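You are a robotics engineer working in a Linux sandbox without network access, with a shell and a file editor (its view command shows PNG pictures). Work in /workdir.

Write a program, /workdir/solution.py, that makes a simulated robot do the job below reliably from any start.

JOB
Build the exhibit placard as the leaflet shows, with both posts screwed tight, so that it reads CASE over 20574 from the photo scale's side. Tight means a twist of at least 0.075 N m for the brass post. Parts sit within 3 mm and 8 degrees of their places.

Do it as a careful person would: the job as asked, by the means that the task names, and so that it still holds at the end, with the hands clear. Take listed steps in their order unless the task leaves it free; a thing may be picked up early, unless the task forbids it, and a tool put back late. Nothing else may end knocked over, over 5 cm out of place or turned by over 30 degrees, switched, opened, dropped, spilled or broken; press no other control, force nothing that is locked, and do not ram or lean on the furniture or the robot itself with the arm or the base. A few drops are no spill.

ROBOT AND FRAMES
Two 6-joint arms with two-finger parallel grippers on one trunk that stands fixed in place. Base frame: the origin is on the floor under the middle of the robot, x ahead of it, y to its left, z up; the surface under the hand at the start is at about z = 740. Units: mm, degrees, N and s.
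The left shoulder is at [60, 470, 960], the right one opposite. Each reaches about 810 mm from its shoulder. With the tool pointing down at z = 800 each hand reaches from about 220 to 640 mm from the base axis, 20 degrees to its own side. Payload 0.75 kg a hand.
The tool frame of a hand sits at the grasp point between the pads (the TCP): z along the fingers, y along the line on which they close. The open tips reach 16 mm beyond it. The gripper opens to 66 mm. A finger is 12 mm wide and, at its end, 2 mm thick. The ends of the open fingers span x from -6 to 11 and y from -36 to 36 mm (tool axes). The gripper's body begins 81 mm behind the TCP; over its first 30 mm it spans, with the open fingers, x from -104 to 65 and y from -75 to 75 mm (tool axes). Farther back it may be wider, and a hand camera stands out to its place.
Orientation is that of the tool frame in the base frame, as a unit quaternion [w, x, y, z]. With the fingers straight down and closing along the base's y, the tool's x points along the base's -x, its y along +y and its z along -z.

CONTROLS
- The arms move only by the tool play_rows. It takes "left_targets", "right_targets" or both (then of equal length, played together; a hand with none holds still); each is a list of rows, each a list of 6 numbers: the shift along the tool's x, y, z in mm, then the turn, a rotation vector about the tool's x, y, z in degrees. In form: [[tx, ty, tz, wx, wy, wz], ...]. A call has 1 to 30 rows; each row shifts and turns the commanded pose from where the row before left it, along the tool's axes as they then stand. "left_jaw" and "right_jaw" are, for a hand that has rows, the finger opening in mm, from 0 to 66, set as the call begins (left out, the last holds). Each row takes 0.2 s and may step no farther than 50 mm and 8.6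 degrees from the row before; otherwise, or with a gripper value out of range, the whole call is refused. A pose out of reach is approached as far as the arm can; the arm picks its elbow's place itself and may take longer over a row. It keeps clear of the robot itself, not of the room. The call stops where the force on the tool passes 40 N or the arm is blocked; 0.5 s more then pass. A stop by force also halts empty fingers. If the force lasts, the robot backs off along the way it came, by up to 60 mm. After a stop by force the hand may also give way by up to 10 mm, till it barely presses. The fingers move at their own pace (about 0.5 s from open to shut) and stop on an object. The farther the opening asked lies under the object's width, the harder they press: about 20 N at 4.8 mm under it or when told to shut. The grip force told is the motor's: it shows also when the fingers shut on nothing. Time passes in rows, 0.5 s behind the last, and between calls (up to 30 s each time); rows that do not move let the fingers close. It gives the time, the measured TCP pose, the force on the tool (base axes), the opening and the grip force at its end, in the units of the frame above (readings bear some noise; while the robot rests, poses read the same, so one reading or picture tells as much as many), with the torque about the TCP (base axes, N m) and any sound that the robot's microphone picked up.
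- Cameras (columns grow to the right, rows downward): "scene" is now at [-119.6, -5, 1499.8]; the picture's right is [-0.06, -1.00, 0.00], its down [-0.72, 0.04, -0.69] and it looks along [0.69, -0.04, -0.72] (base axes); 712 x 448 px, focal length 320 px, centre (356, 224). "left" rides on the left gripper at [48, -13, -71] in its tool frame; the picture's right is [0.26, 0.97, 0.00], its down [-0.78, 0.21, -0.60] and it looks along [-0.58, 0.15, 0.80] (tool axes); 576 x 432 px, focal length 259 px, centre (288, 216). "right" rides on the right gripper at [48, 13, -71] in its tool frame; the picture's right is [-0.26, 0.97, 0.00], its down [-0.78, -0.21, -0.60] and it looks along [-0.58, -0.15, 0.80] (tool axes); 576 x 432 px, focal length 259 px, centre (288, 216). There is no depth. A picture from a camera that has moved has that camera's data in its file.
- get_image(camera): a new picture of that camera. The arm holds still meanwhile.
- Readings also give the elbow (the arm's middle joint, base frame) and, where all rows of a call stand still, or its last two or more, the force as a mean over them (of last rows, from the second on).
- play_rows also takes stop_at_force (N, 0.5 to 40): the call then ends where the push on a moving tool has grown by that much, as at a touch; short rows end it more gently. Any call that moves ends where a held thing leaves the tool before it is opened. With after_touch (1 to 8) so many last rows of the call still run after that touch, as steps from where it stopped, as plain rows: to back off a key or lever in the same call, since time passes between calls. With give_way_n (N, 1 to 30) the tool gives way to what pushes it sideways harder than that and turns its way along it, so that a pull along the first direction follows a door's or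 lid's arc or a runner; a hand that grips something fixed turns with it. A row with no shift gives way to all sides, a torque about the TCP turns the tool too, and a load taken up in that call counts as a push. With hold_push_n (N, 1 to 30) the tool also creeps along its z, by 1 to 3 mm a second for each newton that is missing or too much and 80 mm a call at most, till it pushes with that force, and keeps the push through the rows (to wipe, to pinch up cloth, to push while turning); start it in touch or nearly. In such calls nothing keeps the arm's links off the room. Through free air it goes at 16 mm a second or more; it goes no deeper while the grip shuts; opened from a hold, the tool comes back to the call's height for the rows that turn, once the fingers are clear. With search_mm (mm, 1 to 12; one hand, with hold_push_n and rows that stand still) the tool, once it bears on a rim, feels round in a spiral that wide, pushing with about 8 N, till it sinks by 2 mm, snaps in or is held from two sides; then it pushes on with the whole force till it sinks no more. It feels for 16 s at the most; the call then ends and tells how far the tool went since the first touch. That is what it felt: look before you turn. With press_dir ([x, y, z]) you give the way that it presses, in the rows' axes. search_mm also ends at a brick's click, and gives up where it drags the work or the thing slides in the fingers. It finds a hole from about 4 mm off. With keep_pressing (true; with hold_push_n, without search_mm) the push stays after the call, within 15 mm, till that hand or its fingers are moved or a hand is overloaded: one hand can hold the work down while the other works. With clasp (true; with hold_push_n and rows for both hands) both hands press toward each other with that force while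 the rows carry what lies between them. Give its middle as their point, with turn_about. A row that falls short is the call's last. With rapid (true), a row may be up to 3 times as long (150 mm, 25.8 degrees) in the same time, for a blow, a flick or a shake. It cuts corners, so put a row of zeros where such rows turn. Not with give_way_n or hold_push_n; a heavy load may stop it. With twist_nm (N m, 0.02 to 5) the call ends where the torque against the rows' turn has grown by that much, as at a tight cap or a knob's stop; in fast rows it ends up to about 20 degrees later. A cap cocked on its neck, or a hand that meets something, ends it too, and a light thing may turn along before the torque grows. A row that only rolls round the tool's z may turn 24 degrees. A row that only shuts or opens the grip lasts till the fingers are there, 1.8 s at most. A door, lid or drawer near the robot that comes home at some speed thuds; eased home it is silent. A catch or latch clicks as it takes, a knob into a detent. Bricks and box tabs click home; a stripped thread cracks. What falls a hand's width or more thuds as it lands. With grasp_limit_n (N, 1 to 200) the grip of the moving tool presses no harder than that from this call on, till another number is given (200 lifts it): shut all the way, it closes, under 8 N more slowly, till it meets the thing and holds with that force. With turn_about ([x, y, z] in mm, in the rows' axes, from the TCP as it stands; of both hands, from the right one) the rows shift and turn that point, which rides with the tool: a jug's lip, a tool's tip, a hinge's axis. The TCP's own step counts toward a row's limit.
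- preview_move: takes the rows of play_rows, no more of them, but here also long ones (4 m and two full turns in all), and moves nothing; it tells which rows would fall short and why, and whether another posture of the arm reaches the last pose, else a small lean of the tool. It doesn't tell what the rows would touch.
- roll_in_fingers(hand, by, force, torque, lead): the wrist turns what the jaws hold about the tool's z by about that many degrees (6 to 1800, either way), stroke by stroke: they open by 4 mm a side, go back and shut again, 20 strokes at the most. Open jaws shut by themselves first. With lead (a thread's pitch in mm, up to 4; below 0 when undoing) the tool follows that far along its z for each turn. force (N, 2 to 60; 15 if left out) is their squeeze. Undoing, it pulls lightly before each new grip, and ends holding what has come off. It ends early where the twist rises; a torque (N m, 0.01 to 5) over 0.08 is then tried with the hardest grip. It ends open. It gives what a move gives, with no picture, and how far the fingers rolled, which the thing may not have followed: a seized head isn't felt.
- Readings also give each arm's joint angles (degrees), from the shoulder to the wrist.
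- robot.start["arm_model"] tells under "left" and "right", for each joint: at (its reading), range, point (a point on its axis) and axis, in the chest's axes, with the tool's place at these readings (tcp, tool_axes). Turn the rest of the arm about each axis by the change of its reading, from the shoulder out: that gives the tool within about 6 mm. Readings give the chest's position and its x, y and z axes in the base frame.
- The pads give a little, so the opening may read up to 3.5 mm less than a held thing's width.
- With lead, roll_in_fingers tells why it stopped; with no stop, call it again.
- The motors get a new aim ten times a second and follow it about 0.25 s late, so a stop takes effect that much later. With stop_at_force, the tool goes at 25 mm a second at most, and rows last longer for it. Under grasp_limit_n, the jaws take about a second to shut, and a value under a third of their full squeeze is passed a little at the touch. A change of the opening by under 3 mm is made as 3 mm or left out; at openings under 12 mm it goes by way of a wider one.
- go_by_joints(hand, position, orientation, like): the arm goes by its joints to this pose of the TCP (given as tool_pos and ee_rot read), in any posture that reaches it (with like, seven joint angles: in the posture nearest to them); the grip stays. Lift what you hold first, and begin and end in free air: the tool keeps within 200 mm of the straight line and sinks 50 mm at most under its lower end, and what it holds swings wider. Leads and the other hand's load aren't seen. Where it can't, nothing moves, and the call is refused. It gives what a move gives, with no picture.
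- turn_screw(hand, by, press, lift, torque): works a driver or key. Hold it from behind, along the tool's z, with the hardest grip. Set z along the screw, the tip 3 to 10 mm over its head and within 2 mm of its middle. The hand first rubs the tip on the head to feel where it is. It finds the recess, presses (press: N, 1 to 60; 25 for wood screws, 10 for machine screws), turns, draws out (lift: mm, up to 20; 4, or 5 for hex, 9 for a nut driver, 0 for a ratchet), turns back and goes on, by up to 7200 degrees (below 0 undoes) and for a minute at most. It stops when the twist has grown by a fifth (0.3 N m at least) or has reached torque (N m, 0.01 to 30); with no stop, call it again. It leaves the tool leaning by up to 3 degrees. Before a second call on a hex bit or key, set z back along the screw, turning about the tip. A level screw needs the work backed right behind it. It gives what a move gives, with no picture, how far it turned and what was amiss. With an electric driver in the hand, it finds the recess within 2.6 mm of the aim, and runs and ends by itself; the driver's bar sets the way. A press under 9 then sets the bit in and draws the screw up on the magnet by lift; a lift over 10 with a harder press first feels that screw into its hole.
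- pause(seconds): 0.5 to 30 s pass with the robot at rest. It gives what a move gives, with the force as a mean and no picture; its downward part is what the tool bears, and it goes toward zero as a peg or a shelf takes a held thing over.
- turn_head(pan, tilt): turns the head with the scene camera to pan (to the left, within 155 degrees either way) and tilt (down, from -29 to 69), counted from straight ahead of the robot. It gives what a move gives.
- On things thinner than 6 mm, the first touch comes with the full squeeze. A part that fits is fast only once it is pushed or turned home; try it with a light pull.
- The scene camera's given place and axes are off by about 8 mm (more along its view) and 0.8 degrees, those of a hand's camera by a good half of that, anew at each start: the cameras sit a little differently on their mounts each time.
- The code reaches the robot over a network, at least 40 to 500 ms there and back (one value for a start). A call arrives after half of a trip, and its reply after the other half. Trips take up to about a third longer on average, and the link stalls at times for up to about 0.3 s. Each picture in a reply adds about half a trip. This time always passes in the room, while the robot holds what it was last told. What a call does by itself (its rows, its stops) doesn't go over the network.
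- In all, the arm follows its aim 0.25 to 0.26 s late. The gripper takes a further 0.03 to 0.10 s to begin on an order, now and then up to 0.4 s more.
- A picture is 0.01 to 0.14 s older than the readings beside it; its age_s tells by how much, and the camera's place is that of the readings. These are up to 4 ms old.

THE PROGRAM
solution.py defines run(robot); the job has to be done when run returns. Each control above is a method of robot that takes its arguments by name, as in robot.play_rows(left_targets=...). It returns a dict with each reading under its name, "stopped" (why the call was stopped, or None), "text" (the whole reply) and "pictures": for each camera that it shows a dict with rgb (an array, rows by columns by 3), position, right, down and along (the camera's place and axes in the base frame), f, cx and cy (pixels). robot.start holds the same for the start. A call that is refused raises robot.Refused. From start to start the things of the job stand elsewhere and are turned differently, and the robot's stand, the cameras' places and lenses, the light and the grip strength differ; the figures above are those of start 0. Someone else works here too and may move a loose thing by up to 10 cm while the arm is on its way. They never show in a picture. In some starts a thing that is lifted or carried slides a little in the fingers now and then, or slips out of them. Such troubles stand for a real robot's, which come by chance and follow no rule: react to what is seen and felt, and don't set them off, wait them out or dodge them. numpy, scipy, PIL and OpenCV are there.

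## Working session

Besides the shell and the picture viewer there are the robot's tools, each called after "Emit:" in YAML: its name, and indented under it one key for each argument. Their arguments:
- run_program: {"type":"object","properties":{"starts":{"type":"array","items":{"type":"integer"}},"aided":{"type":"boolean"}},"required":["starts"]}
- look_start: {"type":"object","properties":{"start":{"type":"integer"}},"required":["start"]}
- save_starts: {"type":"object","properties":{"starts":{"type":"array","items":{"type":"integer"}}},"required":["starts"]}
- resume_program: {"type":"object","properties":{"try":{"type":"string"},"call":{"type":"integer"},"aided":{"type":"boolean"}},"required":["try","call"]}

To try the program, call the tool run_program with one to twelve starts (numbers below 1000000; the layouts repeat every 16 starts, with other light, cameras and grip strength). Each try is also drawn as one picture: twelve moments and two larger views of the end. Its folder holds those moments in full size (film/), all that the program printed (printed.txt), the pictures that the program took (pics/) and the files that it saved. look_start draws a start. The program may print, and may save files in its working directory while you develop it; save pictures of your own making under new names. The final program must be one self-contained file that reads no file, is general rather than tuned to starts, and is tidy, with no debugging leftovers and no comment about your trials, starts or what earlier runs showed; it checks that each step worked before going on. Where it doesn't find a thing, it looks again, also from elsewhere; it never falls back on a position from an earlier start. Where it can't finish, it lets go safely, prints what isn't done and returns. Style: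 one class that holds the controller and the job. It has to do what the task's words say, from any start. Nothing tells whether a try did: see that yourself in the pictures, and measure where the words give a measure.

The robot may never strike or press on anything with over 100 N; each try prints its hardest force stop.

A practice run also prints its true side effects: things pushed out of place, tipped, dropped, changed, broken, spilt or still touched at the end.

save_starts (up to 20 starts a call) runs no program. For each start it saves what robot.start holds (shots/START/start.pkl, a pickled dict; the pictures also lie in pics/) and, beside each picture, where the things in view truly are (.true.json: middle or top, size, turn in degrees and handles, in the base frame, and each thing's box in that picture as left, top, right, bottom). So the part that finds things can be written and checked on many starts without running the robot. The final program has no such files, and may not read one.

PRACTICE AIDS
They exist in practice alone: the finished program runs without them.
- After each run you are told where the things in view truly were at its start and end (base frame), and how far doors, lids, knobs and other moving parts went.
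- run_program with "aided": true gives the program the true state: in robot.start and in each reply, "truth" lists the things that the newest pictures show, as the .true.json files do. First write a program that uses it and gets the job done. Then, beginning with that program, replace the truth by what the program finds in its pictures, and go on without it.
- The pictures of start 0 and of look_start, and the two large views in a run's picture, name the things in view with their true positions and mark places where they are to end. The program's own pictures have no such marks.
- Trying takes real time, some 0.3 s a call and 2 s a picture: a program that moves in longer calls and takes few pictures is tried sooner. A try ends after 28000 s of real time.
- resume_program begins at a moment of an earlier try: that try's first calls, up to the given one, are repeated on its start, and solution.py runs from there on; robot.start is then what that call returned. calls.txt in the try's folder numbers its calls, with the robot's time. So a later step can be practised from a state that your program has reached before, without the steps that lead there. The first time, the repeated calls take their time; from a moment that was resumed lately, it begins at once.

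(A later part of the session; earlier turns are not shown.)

```bash
cd /workdir && cat src/d_state.py src/e_motion.py
```

```text
# ---------------------------------------------------------------- the controller and the job

Setback = RuntimeError


class PlacardBuilder:
    """Keeps one joint estimate of the arms, cameras and parts, and builds the placard with it."""

    def __init__(self, robot):
        self.robot, self.reading = robot, robot.start
        self.rng = np.random.default_rng(0)
        self.cover = np.zeros((0, 0))
        self.links, self.arms = [], {}
        self.stand, self.unseen, self.kits, self.area, self.upset = boxes(), boxes(), KITS, WORK_AREA, False
        self.scene = self.new_link(np.eye(4), [5, 5, 9, .6, .6, .6])
        for hand in HANDS:
            shoulder = shift(*np.round(self.reading["chest position"]) + [60, 470 * SIDE[hand], 0])
            tool = self.read_tool(hand)
            given = inv(tool) @ self.given_camera(self.reading["pictures"][hand])
            self.arms[hand] = Record(
                hand=hand, shoulder=shoulder, command=tool, synced=False, held=None,
                q=inverse(inv(shoulder) @ tool), trim=np.zeros(6), way=np.zeros(6), gap=OPEN, force=np.zeros(3),
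                stand=self.new_link(shift(z=-4) @ shoulder, [4, 4, 4, .6, .6, .6]),
                zero=self.new_link(np.zeros(6), [.8, .8, .8, 2.6, 2.2, 2.2]),
                play=self.new_link(np.eye(4), [.8, .8, .8, .25, .25, .25]),
                mount=self.new_link(given, [3.5, 3.5, 7, .45, .45, .45]))
        self.parts = [Record(kind=kind, shape=SHAPES[kind], parent=None, link=self.new_link(np.eye(4), np.zeros(6)),
                             found=False, measured=False, placed=False, astray=False, marks=0, looks=0,
                             failures=0, turned=0, twist=0)
                      for kind in SHAPES for _ in range(COUNTS.get(kind, 1))]
        self.base = self.parts[0]

    # ------------------------------------------------------------ the estimate

    def new_link(self, value, sigmas):
        """Adds six unknowns to the estimate: a pose, or the zero errors of an arm's joints."""
        first = len(self.cover)
        link = Record(value=value, slot=slice(first, first + 6), sigmas=np.array(sigmas, float))
        self.cover = np.pad(self.cover, (0, 6))
        self.cover[link.slot, link.slot] = np.diag(link.sigmas ** 2)
        self.links.append(link)
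        return link

    def loosen(self, link, sigmas, keep=1.):
        """Makes a link less certain; `keep` is the share of its old error that remains."""
        self.cover[link.slot] *= keep
        self.cover[:, link.slot] *= keep
        self.cover[link.slot, link.slot] += np.diag(np.square(sigmas)) if np.ndim(sigmas) == 1 else sigmas

    def through(self, start, link):
        """Extends a pose, with its slopes in the unknowns, by one link."""
        T, slopes = start[0] @ link.value, start[1].copy()
        slopes[:, link.slot] += adjoint(T)
        return T, slopes

    def locate(self, thing):
        """The world pose of an arm's tool, a part or the world (None), with its slopes."""
        if thing is None:
            return np.eye(4), np.zeros((6, len(self.cover)))
        if not hasattr(thing, "hand"):
            return self.through(self.locate(thing.parent), thing.link)
        stand, slopes = self.through(self.locate(None), thing.stand)
        q = thing.q + thing.zero.value
        tool = stand @ forward(q)
        slopes[:, thing.zero.slot] = adjoint(tool) @ joint_slopes(q)
        return self.through((tool, slopes), thing.play)

    def where(self, thing):
        return self.locate(thing)[0]

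    def camera(self, view):
        if view.arm:
            return self.through(self.locate(view.arm), view.arm.mount)
        return self.through((view.given, self.locate(None)[1]), self.scene)

    @staticmethod
    def relative(frame, thing):
        """A located thing's pose from a located frame, with the slopes of a twist of the thing."""
        return inv(frame[0]) @ thing[0], adjoint(inv(thing[0])) @ (thing[1] - frame[1])

    def learn(self, slopes, weight, pull, floor):
        """Takes in a measured twist, given by its normal equations, with `floor` as its least covariance."""
        spread = self.cover @ slopes.T
        gain = spread @ np.linalg.inv(np.eye(6) + weight @ (slopes @ spread + floor))
        change = gain @ pull
        self.cover -= gain @ weight @ spread.T
        self.cover = (self.cover + self.cover.T) / 2
        for link in self.links:
            step = change[link.slot]
            link.value = link.value + step if link.value.ndim == 1 else link.value @ twist(step)

    def attach(self, part, parent, T, sigmas):
        """From now on the part rides with `parent`, at about T from it."""
        part.parent, part.link.value = parent, T
        self.loosen(part.link, sigmas, keep=0)

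    def levelled(self, part, sigmas):
        """The covariance of a part for errors given in the world's axes."""
        carry = np.kron(np.eye(2), self.where(part)[:3, :3].T) * sigmas
        return carry @ carry.T

    def stand_at(self, part, T, sigmas):
        """From now on the part stands by itself, at about T."""
        self.attach(part, None, T, np.zeros(6))
        self.loosen(part.link, self.levelled(part, sigmas))

    def reframe(self, part, T):
        """Moves a part's frame by a turn that leaves its outline the same."""
        carry, slot = adjoint(inv(T)), part.link.slot
        self.cover[slot] = carry @ self.cover[slot]
        self.cover[:, slot] = self.cover[:, slot] @ carry.T
        part.link.value = part.link.value @ T

    def every(self, kind):
        return [part for part in self.parts if part.kind == kind]

    # ------------------------------------------------------------ readings

    def read_tool(self, hand):
        w, x, y, z = self.reading[hand + "_ee_rot"]
        return pose(Rotation.from_quat([x, y, z, w]).as_matrix(), self.reading[hand + "_tool_pos"])

    @staticmethod
    def given_camera(picture):
        axes = np.array([picture["right"], picture["down"], picture["along"]]).T
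        return pose(Rotation.from_matrix(axes).as_matrix(), picture["position"])

    def read_joints(self, arm):
        """The joint angles that fit both the rounded joint readings and the tool reading."""
        flip = -SIDE[arm.hand]
        q = np.delete(self.reading[arm.hand + "_joint angles"], 2) * [flip, 1, 1, flip, 1, flip]
        slopes, miss = joint_slopes(q), untwist(inv(arm.shoulder @ forward(q)) @ self.read_tool(arm.hand))
        return q + np.linalg.solve(slopes.T @ slopes + 2.5 * np.eye(6), slopes.T @ miss)

    def note_joints(self, arm):
        """Takes in the readings. What was known of the joints' play fades as they move or take load."""
        q, force = self.read_joints(arm), np.array(self.reading[arm.hand + "_force"])
        keep = np.exp(-norm(q - arm.q) / 40 - max(norm(force - arm.force) - 3, 0) / 80)
        arm.play.value = twist(keep * untwist(arm.play.value))
        self.loosen(arm.play, arm.play.sigmas * np.sqrt(1 - keep ** 2), keep)
        for link in (arm.stand, arm.zero):
            self.loosen(link, link.sigmas * .02 * np.sqrt(1 - keep))
        arm.q, arm.force = q, force

    def call(self, control, **arguments):
        self.reading = getattr(self.robot, control)(**arguments)
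        for hand, arm in self.arms.items():
            self.note_joints(arm)
            arm.gap = self.reading[hand + "_finger_gap"]
        return self.reading

    # ------------------------------------------------------------ seeing

    def picture(self, arm=None):
        """A new picture from that arm's camera, or from the scene camera."""
        name = arm.hand if arm else "scene"
        picture = self.robot.get_image(camera=name)["pictures"][name]
        view = Record(arm=arm, image=np.asarray(picture["rgb"], np.float32), f=picture["f"], maps={},
                      centre=np.array([picture["cx"], picture["cy"]]) - .5, given=self.given_camera(picture),
                      blur=1.1 if arm else .7)
        view.free = np.pad(np.ones(np.array(view.image.shape[:2]) - 8, bool), 4)
        if arm:
            view.inside = view.free.copy()
            view.free &= finger_mask(view, arm.mount.value, arm.gap)
            arm.view = view
        return view

    def arm_solid(self, arm):
        """Boxes round an arm's gripper and forearm as it stands."""
        elbow = arm.stand.value @ link_frames(arm.q + arm.zero.value)[2]
        return joined([moved(self.where(arm), gripper_boxes(arm.hand, arm.gap)), moved(elbow, FOREARM_BOX)])

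    def part_solids(self, but=()):
        return joined(moved(self.where(part), part.shape.solid) for part in self.parts
                      if part.found and not any(part is other for other in but))

    def screened(self, view, part, eyes, points):
        """For each eye, which points of a part lie behind another part or the other arm."""
        holder = [other for other in self.parts if other.found and (other is part.parent or other.kind == "block")]
        screens = joined([self.part_solids(but=[part] + holder)]
                         + [self.arm_solid(arm) for arm in self.arms.values() if arm is not view.arm])
        seat = joined([moved(self.where(other), other.shape.solid) for other in holder if other is not part]
                      + [self.stand])
        return [hidden(eye, points, screens, 1.5) | hidden(eye, points, seat, -.3) for eye in eyes]

    def match(self, view, T, edges, cover):
        """The best fit of edges that are expected at T from the camera, or None."""
        points, _, normals, shown = project(view, T, edges)
        if shown.sum() < 12:
            return None
        slopes = edge_slopes(view, T, points[shown], normals[shown])
        doubt = np.sqrt(np.percentile(np.einsum("ni,ij,nj->n", slopes, cover, slopes), 85))
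        fits = [fit_edges(view, T, edges, cover, np.zeros(6), (6, 4, 3, 2))]
        if doubt > 2 or not fits[0] or fits[0].share < .7:
            starts = search(view, T, edges, cover, self.rng, 3000 if doubt > 8 else 800)
            fits += [fit_edges(view, T, edges, cover, start, (4, 3, 2, 2)) for start in starts[[0, 3, 9]]]
        fits = [fit for fit in fits if fit and fit.count >= 12]
        most = max([fit.count for fit in fits], default=1)
        return max(fits, key=lambda fit: fit.share + .3 * fit.count / most - .004 * fit.surprise, default=None)

    def track(self, view, part, need=.55, stray=None, within=None):
        """Measures a part in a picture. True if it is there, False if not, None if out of sight.

        `stray` is the covariance of a sudden shift that the part may have had since it was last seen,
        and `within` that of where it lies in this picture, if that is known.
        """
        camera, located = self.camera(view), self.locate(part)
        T, slopes = self.relative(camera, located)
        edges = part.shape.edges
        edges = edges[~self.screened(view, part, [camera[0][:3, 3]], apply(located[0], edges[:, :3]))[0]]
        if project(view, T, edges)[3].sum() < 20:
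            return None
        sight = np.r_[inv(T)[:3, 3], 0, 0, 0] * part.shape.depth_doubt
        nod = np.r_[0, 0, 0, unit(np.cross(Z, sight[:3]))] * (5 if part.kind == "post" else 0)
        floor = (np.diag([.15, .15, .15, .1, .1, .1]) ** 2 * max(1, norm(T[:3, 3]) / 200) ** 2
                 + np.outer(sight, sight) + np.outer(nod, nod))
        cover = floor + (slopes @ self.cover @ slopes.T if within is None else within)
        fit = self.match(view, T, edges, cover)
        if fit and (fit.share < need or fit.surprise > 45):
            fit = None
        if stray is not None and (not fit or fit.share < .93):
            wide = self.match(view, T, edges, cover + stray)
            if wide and wide.count >= 24 and wide.share > (fit.share + .07 + 3 / wide.count if fit else need + .05):
                self.loosen(part.link, stray)
                fit = wide
        if fit:
            self.learn(slopes, fit.weight, fit.pull, floor)
            if part.kind in TILES and view.arm:
                self.read_marks(view, part, T @ twist(fit.change))
            part.measured |= bool(view.arm and within is None and fit.share > .72 and fit.count > .3 * len(part.shape.edges))
        return bool(fit)

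    def relocate(self, view, part, need=.5):
        """Tracks a part that may have been nudged."""
        return self.track(view, part, need, self.levelled(part, NUDGED))

    def find_fingers(self, arm):
        """Finds the camera's true place on the gripper from the outline of the fingers."""
        view = self.picture(arm)
        view.free = view.inside
        T, slopes = self.relative(self.camera(view), self.locate(arm))
        fit = self.match(view, T, finger_edges(arm.gap), slopes @ self.cover @ slopes.T + .01 * np.eye(6))
        found = fit is not None and fit.share > .7
        if found:
            self.learn(slopes, fit.weight, fit.pull, .05 ** 2 * np.eye(6))
        return found

    def workable(self, points):
        return ((points[:, :2] > self.area[0]) & (points[:, :2] < self.area[1])).all(1)

    def discover(self, view, shape, open_pixels, count=16000):
        """The pose on the table at which a picture best bears out a shape, on pixels of its colour."""
        camera, draw = self.camera(view)[0], self.rng
        standing = joined(moved(self.where(part), part.shape.solid) for part in self.parts
                          if part.found and part.parent is None and part.kind != "block")
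        frames, halves = shape.solid
        boxed = np.arange(40) % len(frames)
        inner = frames[boxed] @ shift(*(draw.permuted(np.linspace([-.85] * 3, .85, 40), axis=0) * halves[boxed]).T)
        inner, edges, length = inner[:, :3, 3], some_edges(shape.edges, draw), abs(inner[:, 0, 3]).max()

        def colour_merit(poses):
            filled = look_up(open_pixels, pixels(view, apply(inv(camera) @ poses, inner))).mean(1)
            filled *= self.workable(poses[:, :3, 3])
            k = filled > .2
            filled[k] *= ((clearance(poses[k, None] @ frames, halves, standing, 0.) > -6)
                          & ~hidden(camera[:3, 3], apply(poses[k], inner.mean(0)) + 12 * Z, joined([standing, self.kits])))
            return np.minimum(filled / shape.fill, .8 + .2 * filled)

        rays = (np.argwhere(open_pixels)[:, ::-1] - view.centre) / view.f @ camera[:3, :2].T + camera[:3, 2]
        rays /= np.minimum(rays[:, 2:], -.05)
        rays = rays[self.workable(camera[:3, 3] + rays * (TABLE + 30 - camera[2, 3]))]
        if len(rays) < 12:
            return None
        poses = turn(Z, draw.uniform(0, 360, count)) @ draw.choice(shape.rests if self.upset else shape.rests[:1], count)
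        shown = (poses @ shift(*draw.choice(inner, count).T))[:, :3, 3]
        spots = camera[:3, 3] + draw.choice(rays, count) * (TABLE + shown[:, 2:] - camera[2, 3])
        poses = shift(*(spots - shown).T[:2], TABLE) @ poses
        poses = poses[colour_merit(poses) > .45][:2500, None]
        if not len(poses):
            return None
        for spread, scatter, kept in ((9, 1, 100), (7, 1, 50), (7, .7, 30), (5, .5, 16), (5, .4, 8), (3, .25, 4), (3, 0, 1)):
            flat = poses.reshape(-1, 4, 4)
            merit = (edge_support(view, inv(camera) @ flat, edges, spread) * colour_merit(flat)).reshape(len(poses), -1)
            best = poses[np.arange(len(poses)), merit.argmax(1)][np.argsort(-merit.max(1))[:kept], None]
            size = (len(best), max(12, 400 // kept))
            x, y, spin, slide = draw.normal(size=(4, *size)) * draw.uniform(.1, 1, size) * scatter
            spin = spin * 600 / (length + 10) + 180 * (draw.random(size) < .15)
            jolted = pose(place=best[..., :3, 3]) @ shift(7 * x, 7 * y) @ turn(Z, spin) @ pose(best[..., :3, :3])
            poses = np.concatenate([best, jolted @ shift(slide * length * .7)], 1)
        self.merit = merit.max(), 0
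        return best[0, 0] if merit.max() > .45 else None

    def find_missing(self, view):
        """Looks in a picture for the parts whose places aren't known."""
        back = inv(self.camera(view)[0])
        spots = pixels(view, apply(back, np.stack(grid(*np.linspace(*self.area, 40).T, [TABLE]), -1)))
        spots = spots[look_up(view.free, spots)]
        for kind in SHAPES if len(spots) > 20 else ():
            table, shape = np.median(look_up(view.image, spots), 0), SHAPES[kind]
            alike = [moved(self.where(other), other.shape.solid) for other in self.parts
                     if other.found and other.shape.edges[0, 12] == shape.edges[0, 12]]
            taken = joined(alike + [self.arm_solid(arm) for arm in self.arms.values() if arm is not view.arm])
            missing, open_pixels = [part for part in self.every(kind) if not part.found], None
            for _ in range(len(missing) + 2):
                if not missing or view.arm and kind in SCENERY:
                    break
                if open_pixels is None:
                    open_pixels = coloured(view, shape.colour, table) & view.free & ~shadow(view, moved(back, taken))
                shape, sides = (POST_PAIR, (-PAIR, PAIR)) if kind == "post" and missing[1:] else (SHAPES[kind], [0])
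                T = self.discover(view, shape, open_pixels)
                if T is None:
                    break
                for part, x in zip(missing, sides):
                    self.adopt(view, part, T @ shift(x))
                missing = [part for part in missing if not part.found]
                open_pixels &= ~shadow(view, moved(back @ T, shape.solid))

    def adopt(self, view, part, T):
        """Takes a discovered pose as a part's, if the part's edges fit there."""
        block = self.every("block")[0]
        if part.kind in TILES and block.found and (abs(apply(inv(self.where(block)), T[:3, 3])[:2]) < (85, 75)).all():
            ray = self.camera(view)[0][:3, 3] - T[:3, 3]
            T = shift(*ray * (7 if tilt(T) < 30 else 16) / ray[2]) @ T
        lean, height = 2 if part.kind == "post" else .1, .2 if T[2, 3] < TABLE + 6.5 else 1.5
        part.shape, part.measured, part.marks, part.looks = SHAPES[part.kind], False, 0, 0
        self.stand_at(part, T, [30, 30, height, lean, lean, 15])
        part.found = bool(self.track(view, part, .7 if view.arm else .5, within=self.levelled(part, [4, 4, 2, 1, 1, 4])))
        if part is self.base and part.found and not self.upset:
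            self.kits, self.area = moved(shift(y=T[1, 3]), KITS), WORK_AREA + [0, T[1, 3]]

    def read_marks(self, view, tile, T):
        """Adds what a picture tells of a tile's glyph, for each way round that the tile may be."""
        glyphs, eye = TEXT[tile.kind], self.camera(view)[0][:3, 3]
        tile.marks = tile.marks + np.zeros((len(glyphs), len(FLIPS)))
        across, down = np.meshgrid(np.arange(-15.5, 16) / 24, np.arange(-15.5, 16) / 24)
        for (k, flip), (middle, right, up, size) in itertools.product(enumerate(FLIPS), MARKS):
            points = apply(T @ flip, middle + size * (across[..., None] * right - down[..., None] * up))
            core = points[4:-4:3, 4:-4:3].reshape(-1, 3)
            facing = -unit(points[16, 16]) @ (T @ flip)[:3, :3] @ np.cross(right, up)
            weight = min((facing * size * view.f / norm(points[16, 16]) - 7) / 10, 1)
            if weight <= 0 or facing < .2 or not look_up(view.free, pixels(view, core)).all():
                continue
            if self.screened(view, tile, [eye], apply(self.camera(view)[0], core))[0].any():
                continue
            grey = np.log(sample(view.image, pixels(view, points))[..., :2].mean(-1) + 10)
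            likeness = np.array([cv2.matchTemplate(grey, glyph_image(glyph), cv2.TM_CCOEFF_NORMED).max()
                                 for glyph in glyphs])
            contrast = np.ptp(np.percentile(grey[5:-5, 7:-7], (8, 92)))
            self.dbg(view, tile, k, size, grey, likeness, contrast, weight)
            if contrast < .22:
                tile.marks[:, k] -= .4 * weight
            elif likeness.max() > .55:
                tile.marks[:, k] += weight * (likeness - .45)

    def read_row(self, kind):
        """Gives each tile of a kind its place in the text, the flip that rights it, and how sure those are."""
        tiles = self.every(kind)
        marks = np.array([tile.marks + np.zeros((len(tiles), len(FLIPS))) for tile in tiles])
        marks[[not tile.astray for tile in tiles], :, 2:] = -9
        orders = np.array(list(itertools.permutations(range(len(tiles)))))
        totals = marks.max(2)[np.arange(len(tiles)), orders].sum(1)
        for i, (tile, place) in enumerate(zip(tiles, orders[totals.argmax()])):
            second, first = np.sort(marks[i, place])[-2:]
            tile.place, tile.flip = place, marks[i, place].argmax()
            tile.sureness = min(first - second, totals.max() - totals[orders[:, i] != place].max(), first + .1)
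        return sorted(tiles, key=lambda tile: tile.place)
    # ------------------------------------------------------------ moving

    def joints_for(self, arm, T):
        """The joint readings at which the tool truly stands at T."""
        return inverse(inv(arm.stand.value) @ T @ inv(arm.play.value)) - arm.zero.value

    def tool_at(self, arm, q):
        return arm.stand.value @ forward(q + arm.zero.value) @ arm.play.value

    def command(self, arm, targets, jaw=None, **options):
        """Plays commanded poses as rows. True if the arm went through with them."""
        rows, last = [], arm.command
        for target in targets:
            step = untwist(inv(last) @ target)
            count = int(max(norm(step[:3]) / 48, norm(step[3:]) / 8.3)) + 1
            for following in between(last, target, np.arange(1, count + 1) / count):
                rows.append(untwist(inv(last) @ following).tolist())
                last = following
        if jaw is not None:
            options[arm.hand + "_jaw"] = float(jaw)
        for chunk in np.array_split(rows, (len(rows) + 29) // 30):
            reply = self.call("play_rows", **{arm.hand + "_targets": chunk.tolist()}, **options)
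            if reply["stopped"] or "out of reach" in reply["text"]:
                arm.command, arm.way, arm.synced = self.read_tool(arm.hand), np.zeros(6), False
                return False
        arm.command = last
        return True

    def sync(self, arm):
        """Makes the robot's command known, by a short move up. The tool must be in free air."""
        if arm.synced:
            return
        T = self.within_reach(arm, shift(z=10) @ self.read_tool(arm.hand))
        x, y, z, w = Rotation.from_matrix(T[:3, :3]).as_quat()
        try:
            self.call("go_by_joints", hand=arm.hand, position=T[:3, 3].tolist(), orientation=[w, x, y, z],
                      like=self.reading[arm.hand + "_joint angles"])
        except self.robot.Refused:
            return
        arm.synced, arm.trim = not self.reading["stopped"], arm.trim * arm.synced
        arm.command = T if arm.synced else self.read_tool(arm.hand)

    def follow(self, arm, path, jaw=None, rest=1, free=True, **options):
        """Leads the joints through the readings in `path`, making up for their sag and friction."""
        targets, last = [], arm.q
        for q in path:
            moves = abs(q - last) > [.03, .08, .1, .15, .15, .15]
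            arm.way, last = np.where(moves, np.sign(q - last), arm.way), np.where(moves, q, last)
            sag, friction = joint_give(q)
            targets.append(arm.shoulder @ forward(last + arm.way * friction - sag - arm.trim))
        done = self.command(arm, targets + targets[-1:] * rest, jaw, **options)
        if done and free:
            arm.trim = np.clip(arm.trim + (arm.q - last) * [.9, .9, .9, .6, .6, .8], -TRIM_LIMIT, TRIM_LIMIT)
        return done

    def line(self, arm, T, step=12., **options):
        """Moves the tool straight to T."""
        now = self.where(arm)
        change = untwist(inv(now) @ T)
        count = int(max(norm(change[:3]) / step, norm(change[3:]) * 4 / step)) + 1
        return self.follow(arm, self.joints_for(arm, between(now, T, np.arange(1, count + 1) / count)), **options)

    def settle(self, arm, T, point=PAD, within=.5, tries=4):
        """Corrects the tool till a point of it lies where T would have it. Gives what is left."""
        for remaining in range(tries, -1, -1):
            error = inv(T) @ self.where(arm)
            miss = T[:3, :3] @ (apply(error, point) - point)
            left = max(norm(miss * [1, 1, .4]), norm(untwist(error)[3:]) * 1.2)
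            if left < within or not remaining:
                return left
            self.line(arm, T)

    def set_jaw(self, arm, gap, rows=3):
        self.command(arm, [arm.command] * rows, gap)

    def relax(self, arm):
        """Takes the lead out of the command, so that the arm neither presses nor creeps."""
        arm.way = np.zeros(6)
        self.follow(arm, [arm.q], free=False)
```

```bash
cd /workdir && cat src/f_travel.py src/f_u_survey.py src/g_plan.py
```

```text
    # ------------------------------------------------------------ free ways

    def obstacles(self, arms, but=()):
        """The room, the given arms and all parts but some, as boxes."""
        return joined([ROOM, self.kits, self.stand, self.unseen, self.part_solids(but), *map(self.arm_solid, arms)])

    def room(self, arm, q, gap, solid=None, enough=40.):
        """The arm's clearance for each of the joint readings q: from the solid, or loaded from all."""
        links = link_frames(q + arm.zero.value)
        tools = (arm.stand.value @ links[-1] @ arm.play.value)[:, None]
        own = [moved(tools, gripper_boxes(arm.hand, gap)), moved(arm.stand.value @ links[2][:, None], FOREARM_BOX)]
        if solid is None:
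            solid = self.obstacles([self.other(arm)], [arm.held])
            own += [moved(tools @ arm.held.link.value, arm.held.shape.solid)] if arm.held else []
        frames, halves = zip(*own)
        return clearance(np.concatenate(frames, 1), np.vstack(halves), solid, enough)

    def other(self, arm):
        return self.arms[OTHER[arm.hand]]

    def within_reach(self, arm, T, limit=594.):
        """The pose T, drawn toward the shoulder if the arm would be stretched there."""
        wrist = T[:3, 3] - WRIST * T[:3, 2] - arm.stand.value[:3, 3]
        excess = norm(wrist[:2]) - np.sqrt(max(limit ** 2 - wrist[2] ** 2, 0))
        return shift(*-unit(wrist[:2]) * max(excess, 0)) @ T

    @staticmethod
    def eased(corners, pace=1.):
        """Joint readings, one for each row, that start and stop gently at each corner."""
        path = []
        for a, b in zip(corners, corners[1:]):
            step = untwist(inv(forward(a)) @ forward(b))
            size = max(norm(step[:3]) / 26, norm(step[3:]) / 5, abs(b - a).max() / 5.5) / pace
            if size > .02:
                count = int(size) + 2
                path.append(a + np.outer(1 - np.cos(np.arange(1, count + 1) * np.pi / count), b - a) / 2)
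        return np.vstack(path) if path else corners[-1][None]

    def travel(self, arm, T, jaw=None, pace=1.):
        """Takes the tool to T on a way that keeps clear of everything known."""
        self.sync(arm)
        gap = max(arm.gap, jaw or 0)
        ends = arm.q, self.joints_for(arm, T)
        near = self.room(arm, np.array(ends), gap)

        def raised(q, height, back=0.):
            tool = shift(z=height) @ self.tool_at(arm, q)
            inward = unit(arm.stand.value[:2, 3] - tool[:2, 3])
            q = self.joints_for(arm, self.within_reach(arm, shift(*inward * back) @ tool))
            return np.clip(q, *JOINT_RANGE)

        lifts = ((0, 0), (45, 0), (90, 0), (150, 0), (210, 0), (90, 90), (180, 120), (270, 120))
        options = sorted(itertools.product(lifts, repeat=2), key=lambda pair: np.sum(pair))
        best = None
        for first, last in options:
            corners = [ends[0], raised(ends[0], *first) if first[0] else ends[0],
                       raised(ends[1], *last) if last[0] else ends[1], ends[1]]
            path = self.eased(corners, .8)
            places = self.tool_at(arm, np.vstack([ends[0], path]))[:, :3, 3]
            gone = np.cumsum(norm(np.diff(places, axis=0)))
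            wanted = np.minimum(np.minimum(near[0] + .15 * gone, near[1] + .15 * (gone[-1] - gone)) - 2, 26)
            spare = (self.room(arm, path, gap, enough=28.) - wanted).min()
            if best is None or spare > best[0]:
                best = spare, corners
            if spare >= 0:
                break
        if best[0] < -18:
            raise Setback("no free way for the %s arm" % arm.hand)
        if not self.follow(arm, self.eased(best[1], pace), jaw, rest=2):
            raise Setback("the %s arm was stopped on its way" % arm.hand)

    def park(self, arm):
        """Draws an arm back to its own side, out of the other's way and the scene camera's view."""
        rest = shift(300, 520 * SIDE[arm.hand], 1030) @ DOWN
        if norm(self.where(arm)[:3, 3] - rest[:3, 3]) > 60:
            self.travel(arm, rest, None if arm.held else OPEN)

    # ------------------------------------------------------------ looking

    def viewpoint(self, arm, point, parts, distance, elevation, sides, width, count=900):
        """A tool pose from which that arm's camera sees most of the parts round a point, and its merit."""
        draw = self.rng.uniform
        aim = turn(X, -draw(8, 24, count)) @ turn(Y, draw(-12, 12, count))
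        cameras = (shift(*point) @ turn(Z, self.rng.choice(sides, count) + draw(-width, width, count))
                   @ turn(Y, 90 - draw(*elevation, count)) @ shift(z=draw(*distance, count)) @ DOWN
                   @ turn(Z, draw(-180, 180, count)) @ aim)
        tools = cameras @ inv(arm.mount.value)
        q = self.joints_for(arm, tools)
        effort = abs(q - arm.q) @ [.012, .012, .012, .006, .008, .005] + np.maximum(tilt(tools @ DOWN) - 45, 0) / 30
        fit = np.flatnonzero(joint_room(q) > 4)
        fit = fit[np.argsort(effort[fit])[:120]]
        fit = fit[self.room(arm, q[fit], OPEN, enough=26.) > 24][:36]
        lens = Record(f=arm.view.f, centre=arm.view.centre, free=arm.view.inside, arm=arm)
        lens.free = cv2.erode((finger_mask(lens, arm.mount.value, OPEN) & lens.free).astype(np.uint8),
                              np.ones((21, 21), np.uint8)) > 0
        merit = -effort[fit]
        for part in parts:
            T = self.where(part)
            few = part.shape.edges[self.rng.permutation(len(part.shape.edges))[:160]]
            covered = self.screened(lens, part, cameras[fit, :3, 3], apply(T, few[:, :3]))
            for i, camera in enumerate(cameras[fit]):
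                points, _, normals, shown = project(lens, inv(camera) @ T, few)
                shown &= ~covered[i]
                slopes = edge_slopes(lens, inv(camera) @ T, points[shown], normals[shown]) * [1, 1, 1, .7, .7, .7]
                merit[i] += np.linalg.slogdet(np.eye(6) + slopes.T @ slopes / 8)[1] / 2 + 2 * shown.mean()
        return (tools[fit[merit.argmax()]], merit.max()) if len(fit) else (None, -np.inf)

    def look(self, point, parts, distance, elevation=(35, 85), sides=(0,), width=180, arms=None):
        """Takes a picture of the parts with the best placed empty hand, from near the given sides if it can."""
        arms = arms or [arm for arm in self.arms.values() if not arm.held]
        for more in range(4):
            ranges = np.multiply(distance, (1, 1 + .4 * more)), np.add(elevation, (-4 * more, 8 * more)).clip(15, 88)
            choices = [(*self.viewpoint(arm, point, parts, *ranges, sides, width + 35 * more), arm) for arm in arms]
            T, _, arm = max(choices, key=lambda choice: choice[1], default=[None] * 3)
            if T is not None:
                if not any(part is self.other(arm).held for part in parts):
                    self.park(self.other(arm))
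                self.travel(arm, T, OPEN)
                return self.picture(arm)
        return None

    # ------------------------------------------------------------ finding the parts

    def calibrate(self):
        """Shows each hand camera its own fingers against the wall."""
        for arm in self.arms.values():
            self.park(arm)
        for arm in self.arms.values():
            self.travel(arm, shift(480, 430 * SIDE[arm.hand], 1130) @ turn(Y, -75) @ DOWN)
            for gap in (66, 46, 26):
                self.set_jaw(arm, gap)
                self.find_fingers(arm)
        self.call("turn_head", pan=0, tilt=50)

    def middle(self, part):
        return (self.where(part) @ part.shape.solid[0][0])[:3, 3]

    def measure_base(self):
        """Looks at the base with each empty hand, which also shows how that arm's readings err."""
        seen = False
        for arm in self.arms.values():
            for distance, x in () if arm.held else (((280, 340), 0), ((240, 280), -90 * SIDE[arm.hand])):
                view = self.look(apply(self.where(self.base), [x, 0, 20]), [self.base], distance, (50, 85), arms=[arm])
                seen |= bool(view and self.track(view, self.base))
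        self.base.found = self.base.measured = seen

    def inspect(self, part):
        """Looks at a part from nearby. One that isn't there is missing again."""
        part.looks += 1
        angles = {"elevation": (35, 60)} if part.kind == "post" else {}
        if part.kind in TILES and tilt(self.where(part)) < 30:
            angles = {"elevation": (40, 65), "sides": heading(self.where(part)) + np.array([-90, 90]), "width": 50}
        view = self.look(self.middle(part), [part], part.shape.nearness, **angles)
        if view is None:
            return
        if not part.measured:
            self.loosen(part.link, self.levelled(part, NUDGED * (.22 if part.kind == "post" else 1)))
        part.found = (self.relocate if part.measured else self.track)(view, part, .6) is not False
        self.take_in(view, but=part)

    def take_in(self, view, but=None):
        """Measures what else lies near a hand camera, and looks there for what is missing."""
        eye = self.camera(view)[0][:3, 3]
        for part in self.parts:
            wanted = part.found and part is not but and part.parent is None and part.kind not in SCENERY
            if wanted and norm(self.middle(part) - eye) < 300 and (part.measured or part.kind != "scale"):
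                self.track(view, part, .75)
        self.find_missing(view)

    def note_parts(self):
        """Rights the tiles' frames by their glyphs, and puts the stand under the two stored posts."""
        for tile in self.read_row("number") + self.read_row("letter"):
            if tile.flip and not tile.placed:
                self.reframe(tile, FLIPS[tile.flip])
                tile.marks, tile.flip = tile.marks[:, np.arange(len(FLIPS)) ^ tile.flip], 0
        feet = [self.where(post)[:2, 3] for post in self.every("post") if post.found and post.parent is None]
        if len(feet) == 2 and norm(feet[0] - feet[1]) < 80:
            angle = np.arctan2(*(feet[0] - feet[1])[::-1]) / RAD
            self.stand = moved(shift(*np.mean(feet, 0), TABLE) @ turn(Z, angle), boxes((-53, 53, -23, 23, 0, 36)))

    def survey(self):
        """Finds every part, measures it from nearby and reads the tiles. What has gone is looked for afresh."""
        for arm in self.arms.values():
            self.park(arm)
        view = self.picture()
        for part in self.parts:
            part.looks = 0
            if part.found and part.parent is None and self.track(view, part, .5) is False:
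                part.found = False
        self.find_missing(view)
        spots = list(np.stack(grid((320, 480, 640), np.linspace(*self.area[:, 1] + (130, -130), 5), [TABLE]), -1))
        for _ in range(80):
            self.note_parts()
            parts = [part for part in self.parts if part.kind not in SCENERY and not hasattr(part.parent, "hand")]
            missing = [part for part in parts if not part.found]
            unsure = [part for part in parts if part.found and not part.measured and part.looks < 3]
            # The hands stay above whatever may stand where it isn't yet known to.
            height = max([POST + 6 if part.kind == "post" else 52 for part in missing + unsure], default=0)
            self.unseen = boxes((*self.area.T.ravel(), TABLE - 1, TABLE + height))
            if not unsure and not missing:
                unsure = [part for part in parts if part.kind in TILES and part.sureness < .2 and part.looks < 5]
            if self.base.found and not self.base.measured:
                self.measure_base()
            elif unsure:
                hand = min([self.where(arm)[:3, 3] for arm in self.arms.values()], key=lambda place: place[2])
                self.inspect(min(unsure, key=lambda part: (part.kind != "post", norm(self.middle(part) - hand))))
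            elif missing and spots:
                spot = spots.pop(norm(np.array(spots) - self.middle(missing[0])).argmin())
                view = self.look(spot, [], (230, 290), (55, 85))
                if view:
                    self.take_in(view)
            else:
                break
        self.unseen = boxes()
        if missing:
            raise Setback("the %s can't be found" % missing[0].kind)

    # ------------------------------------------------------------ choosing grips

    def pose_costs(self, arm, tools, gaps, solid):
        """How awkward each tool pose is; infinite where it is out of reach or has no room."""
        lean = tilt(tools @ DOWN)
        costs, fit = np.full(lean.shape, np.inf), lean < 66
        q = self.joints_for(arm, tools[fit])
        reached = joint_room(q) > 0
        fit[fit], q = reached, q[reached]
        free = self.room(arm, q, np.broadcast_to(gaps, fit.shape)[fit], solid, enough=10.)
        stretch = np.maximum(JOINT_RANGE[0, 2] + 24 - q[:, 2], 0) / 24
        costs[fit] = (2 * np.maximum(1 - joint_room(q) / 12, 0) ** 2 + stretch ** 2 + (lean[fit] / 45) ** 2
                      + np.where(free > 1, 2 * (1 - free / 10) ** 2, np.inf))
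        return costs

    def slack(self, part, poses):
        """Grips turned askew by as much as the jaws will square up, with their costs and extra openings."""
        if part.kind in TILES:
            axis, angles, usual, widening = self.where(part)[2, :3], np.array([0, -13, 13, -26, 26]), 16, .6
        else:
            axis, angles, usual, widening = X, np.array([0, -6, 6, -12, 12, -20, 20] if part.kind in BARS else [0]), 7, .3
        pads = pose(place=apply(poses, PAD))
        angles = angles[:, None]
        return pads @ turn(axis, angles) @ inv(pads) @ poses, (angles / usual) ** 2, abs(angles) * widening

    def holds(self, part, seat, at_start, at_seat):
        """The arms' every grip on a part, with the best way to take it and the best turn of it in its seat."""
        T, goals, found = self.where(part), self.where(seat.parent) @ seat.T @ part.shape.spins, []
        for arm in self.arms.values():
            poses, widths, costs = part.shape.grips
            if arm.held is part:
                poses, widths, costs = np.vstack([poses, [inv(part.link.value)]]), np.r_[widths, arm.width], np.r_[costs, 0]
            approaches, askew, extra = self.slack(part, poses)
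            openings = np.minimum(widths + SPREAD + extra, OPEN)
            take = self.pose_costs(arm, T @ approaches, openings, at_start) + askew + costs
            if arm.held is part:
                take[:], take[0, -1] = np.inf, 0
            elif self.other(arm).held is part:
                take += 2 if len(part.shape.passes) else np.inf
            give = np.maximum(*[self.pose_costs(arm, shift(z=up) @ goals[:, None] @ poses, widths + RELEASE, at_seat)
                                for up in (0, seat.depth + HOVER)])
            give += costs + (1 - goals[:, None, :3, 0] @ T[:3, 0]) / 20
            # A post goes into its hole held by the collar, and a bar from above.
            give[:, (widths < 12) | (tilt(poses @ DOWN) > 66)] = np.inf
            found += [Record(arm=arm, grip=poses[i], width=widths[i], cost=costs[i], station=None, aloft=False,
                             take=take[first, i], approach=approaches[first, i], opening=openings[first, i],
                             give=give[last, i], spin=part.shape.spins[last])
                      for i, (first, last) in enumerate(zip(take.argmin(0), give.argmin(0)))]
        return found

    def stations(self, part, avoid=boxes(), aloft=False):
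        """Poses in which a part could rest on a free piece of the table, or be passed from hand to hand."""
        draw, count, shape = self.rng.uniform, 3000, part.shape
        if aloft:
            places = shift(draw(280, 440, count), draw(-90, 90, count), TABLE + draw(130, 230, count))
            ways = self.rng.choice(shape.passes, count)
        else:
            places = shift(draw(235, 600, count), draw(-420, 520, count), TABLE)
            rests = shape.rests[1:] if part.kind == "post" else np.vstack([shape.rests[[0, 0, 0]], shape.rests])
            ways = self.rng.choice(rests, count)
        poses = places @ turn(Z, draw(-180, 180, count)) @ ways
        frames, halves = moved(poses[:, None], shape.solid)
        free = clearance(frames, halves, joined([self.kits, self.stand, self.part_solids([part]), avoid])) > 22
        nearest = (frames[..., 0, 3] - (abs(frames[..., 0, :3]) * halves).sum(-1)).min(1)
        return poses[free & (nearest > 240)][:250 if aloft else 800]

    @staticmethod
    def clashes(giver, takers):
        """For each taker's hold, infinity if the giver's hand is in its way."""
        frames, halves = gripper_boxes(takers[0].arm.hand, np.array([hold.width + SPREAD for hold in takers]))
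        solid = moved(giver.grip, gripper_boxes(giver.arm.hand, giver.width + RELEASE))
        free = clearance(np.array([hold.grip for hold in takers])[:, None] @ frames, halves, solid, 20.)
        return np.where(free > 10, 2 - free / 10, np.inf)

    def detours(self, part, holds, relay, solid, avoid, passable):
        """For each hold, the cost of the best way on to the seat that begins with a station, and that station."""
        grounded = self.stations(part, avoid)
        stations = np.vstack([grounded, self.stations(part, aloft=True)]) if passable else grounded
        aloft = np.arange(len(stations)) >= len(grounded)
        tolls = relay + 4 * (tilt(stations) > 5) * (~aloft | (part.kind != "post"))
        reach = np.array([self.pose_costs(hold.arm, stations @ hold.grip, hold.width + SPREAD, solid) for hold in holds])
        give, extra = np.array([[hold.give, hold.cost] for hold in holds]).T
        passing = np.flatnonzero(np.isfinite(reach[:, aloft]).any(1))
        takers = {i: [k for k in passing if holds[k].arm is not holds[i].arm] for i in passing}
        clashes = {i: self.clashes(holds[i], [holds[k] for k in takers[i]]) for i in passing if takers[i]}
        costs = np.full(reach.shape, np.inf)
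        for _ in range(3):
            taken = reach + (np.minimum(give, costs.min(1)) + extra)[:, None]
            onward = np.tile(np.where(aloft, np.inf, taken.min(0)), (len(holds), 1))
            for i, clash in clashes.items():
                onward[i, aloft] = (taken[takers[i]][:, aloft] + clash[:, None]).min(0)
            costs = tolls + reach + onward
        return costs.min(1), stations[costs.argmin(1)], aloft[costs.argmin(1)]

    def plan(self, part, seat, relay=RELAY, later=None, avoid=boxes()):
        """The hold for a part's next move: to its seat, or else to a station on the way there.

        `relay` is the cost of a station. With `later`, the obstacles as they will be at the part's turn,
        the move is always to a station, which keeps off the boxes `avoid`.
        """
        now = self.obstacles([], [part])
        holds = self.holds(part, seat, self.obstacles([arm for arm in self.arms.values() if arm.held is part], [part]),
                           later or now)
        take, give = np.array([[hold.take, hold.give] for hold in holds]).T
        totals = take + (np.inf if later else give)
        best, least = holds[totals.argmin()], totals.min()
        if least > relay + take.min() + give.min() + 1:
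            costs, stations, aloft = self.detours(part, holds, relay, joined([now, later or boxes()]), avoid,
                                                  len(part.shape.passes) and not later)
            first = (take + costs).argmin()
            if take[first] + costs[first] < least:
                best, least = holds[first], take[first] + costs[first]
                best.station, best.aloft = stations[first], aloft[first]
        if not np.isfinite(least):
            raise Setback("no grip on the %s can be reached" % part.kind)
        return best
```

```bash
cd /workdir && cat src/h_handle.py
```

```text
    # ------------------------------------------------------------ handling

    def sight(self, arm, part):
        """Measures a part that the hand is about to take."""
        if self.relocate(self.picture(arm), part) is False:
            raise Setback("the %s is not where it was" % part.kind)

    def in_hand(self, arm, sigmas):
        """The covariance of a held part for errors given in the tool's axes, about the pads."""
        carry = adjoint(inv(arm.held.link.value) @ shift(*PAD))
        return carry @ np.diag(np.square(sigmas)) @ carry.T

    def check_hold(self, arm, seat=None):
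        """Measures how a part sits in the fingers, and with the same pictures where its seat is."""
        part = arm.held
        if arm.gap < 6:
            raise Setback("the %s has slipped out" % part.kind)
        self.loosen(part.link, self.in_hand(arm, [.25, .05, .25, .05, .3, .05]))
        seen = []
        for eye in [*seat.watchers, arm] if seat else [arm]:
            view = self.picture(eye)
            if seat:
                seen.append(self.relocate(view, self.base, .45))
            if seat and seat.parent is not self.base:
                self.track(view, seat.parent, .35)
            self.track(view, part, .5, self.in_hand(arm, [6, .3, 7, .4, 8, .4]))
        if False in seen and True not in seen and part.failures < 3:
            raise Setback("the base is not where it was")

    def watch(self, arm, seat):
        """Has the free hand's camera look on from the side, as the holder's own sees depth poorly."""
        foot = self.where(arm.held)[:3, 3]
        eye = apply(self.where(arm), arm.mount.value[:3, 3]) - foot
        view = self.look(foot + 25 * Z, [arm.held, self.base], (160, 230), (22, 45),
                         np.arctan2(eye[1], eye[0]) / RAD + np.array([-90, 90]), 30)
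        seat.watchers = [view and view.arm]
        self.check_hold(arm, seat)

    def pick(self, part, hold):
        arm, giver = hold.arm, part.parent if hasattr(part.parent, "hand") else None
        if not giver:
            self.park(self.other(arm))
        self.travel(arm, self.where(part) @ hold.approach @ shift(z=-65), hold.opening)
        self.sight(arm, part)
        self.line(arm, self.where(part) @ hold.approach @ shift(z=-24))
        self.sight(arm, part)
        self.line(arm, self.where(part) @ hold.approach, step=8)
        self.settle(arm, self.where(part) @ hold.approach, within=1.2, tries=2)
        error = untwist(shift(*-PAD) @ inv(self.where(arm)) @ self.where(part) @ hold.approach @ shift(*PAD))
        askew = norm(untwist(inv(hold.grip) @ hold.approach)[3:])
        self.set_jaw(arm, 0, 5)
        if abs(arm.gap - hold.width + 1) > 4:
            raise Setback("the grip on the %s failed" % part.kind)
        arm.held, arm.width, part.shape = part, hold.width, BARE_POST if part.kind == "post" else part.shape
        self.attach(part, arm, shift(*PAD) @ twist(error * [1, 0, 1, 0, 1, 0]) @ shift(*-PAD) @ inv(hold.grip), [0] * 6)
        sigmas = np.array([1, .4, .8, .6, 4 if part.kind == "post" else 1, .4])
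        self.loosen(part.link, self.in_hand(arm, sigmas + askew * np.array([.1, 0, .05, .3, .1, .05])))
        if giver:
            self.let_go(giver)
        else:
            lift = shift(z=45 if part.kind == "post" else 28) @ self.where(arm)
            self.line(arm, self.within_reach(arm, lift, 600), step=6)
        self.check_hold(arm)

    def let_go(self, arm, parent=None):
        """Opens the jaws a little and draws them back. What they held is left with `parent`."""
        part, arm.held = arm.held, None
        if part.parent is arm:
            self.attach(part, parent, inv(self.where(parent)) @ self.where(part), [1, 1, 1, 1.5, 1.5, 1.5])
        self.relax(arm)
        self.set_jaw(arm, arm.width + RELEASE, 4)
        self.line(arm, self.within_reach(arm, self.where(arm) @ shift(z=-50), 600), step=8)

    def over(self, arm, seat, height, aim=(0, 0)):
        """The tool pose that has the held part at a height over its seat."""
        return self.where(seat.parent) @ shift(*aim, height) @ seat.T @ inv(arm.held.link.value)

    def offset(self, part, seat):
        """How far a part is from its seat, in the axes of what carries that."""
        error = inv(self.where(seat.parent)) @ self.where(part)
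        return untwist(pose(error[:3, :3] @ seat.T[:3, :3].T, error[:3, 3] - seat.T[:3, 3]))

    def height(self, part, seat):
        """How far the higher end of a part is above its seat."""
        offset = self.offset(part, seat)
        return offset[2] + abs(offset[4]) * RAD * part.shape.solid[1][0, 0] * .9

    def lower(self, arm, seat, aim, level, step=4.):
        """Lowers the held part step by step till it is borne, or down to a height over its seat."""
        wanted = height = self.offset(arm.held, seat)[2]
        while height - wanted < (4 if arm.force[2] > 5 else 8) and wanted > level:
            wanted -= step
            if not self.line(arm, self.over(arm, seat, wanted, aim), step=3, free=False):
                break
            height = self.offset(arm.held, seat)[2]

    def peck(self, arm, seat, aim):
        """Brings the held part down on its seat from just above. Gives the height at which it is borne."""
        self.line(arm, self.over(arm, seat, seat.depth + 10, aim))
        self.check_hold(arm, seat)
        self.settle(arm, self.over(arm, seat, seat.depth + 3.5, aim), arm.held.link.value[:3, 3], within=.6)
        for level in [*np.arange(seat.depth - 10, 8, -24), -12]:
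            self.lower(arm, seat, aim, level)
            self.check_hold(arm, seat)
            if self.height(arm.held, seat) > level + 5:
                break
        return self.height(arm.held, seat)

    def set_down(self, arm, T):
        """Leaves the held part on the table."""
        seat = self.seat(None, T, 0)
        self.park(self.other(arm))
        self.travel(arm, self.over(arm, seat, 20))
        self.check_hold(arm)
        self.line(arm, self.over(arm, seat, 6))
        self.line(arm, self.over(arm, seat, -3), step=3, free=False)
        part = arm.held
        self.let_go(arm)
        self.stand_at(part, shift(*(self.where(part) - T)[:2, 3]) @ T, [2, 2, .2, .1, .1, 3])

    def stow(self, arm):
        """Sets down what a hand holds, if anything, wherever that is easiest."""
        if arm.held:
            stations = self.stations(arm.held)
            costs = self.pose_costs(arm, stations @ inv(arm.held.link.value), OPEN, self.obstacles([], [arm.held]))
            self.set_down(arm, stations[(costs + tilt(stations) / 20).argmin()])

    def fetch(self, part, seat):
        """Gets a part into a hand that can bring it to its seat, and turns the seat to suit."""
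        for moves in range(7):
            hold = self.plan(part, seat, RELAY * (1 + moves))
            if hold.arm is not part.parent:
                self.pick(part, hold)
            if hold.station is None:
                seat.T = seat.T @ hold.spin
                return hold.arm
            if hold.aloft:
                self.park(self.other(hold.arm))
                self.travel(hold.arm, hold.station @ inv(part.link.value))
                self.check_hold(hold.arm)
            else:
                self.set_down(hold.arm, hold.station)
        raise Setback("the %s can't be brought within reach" % part.kind)
```

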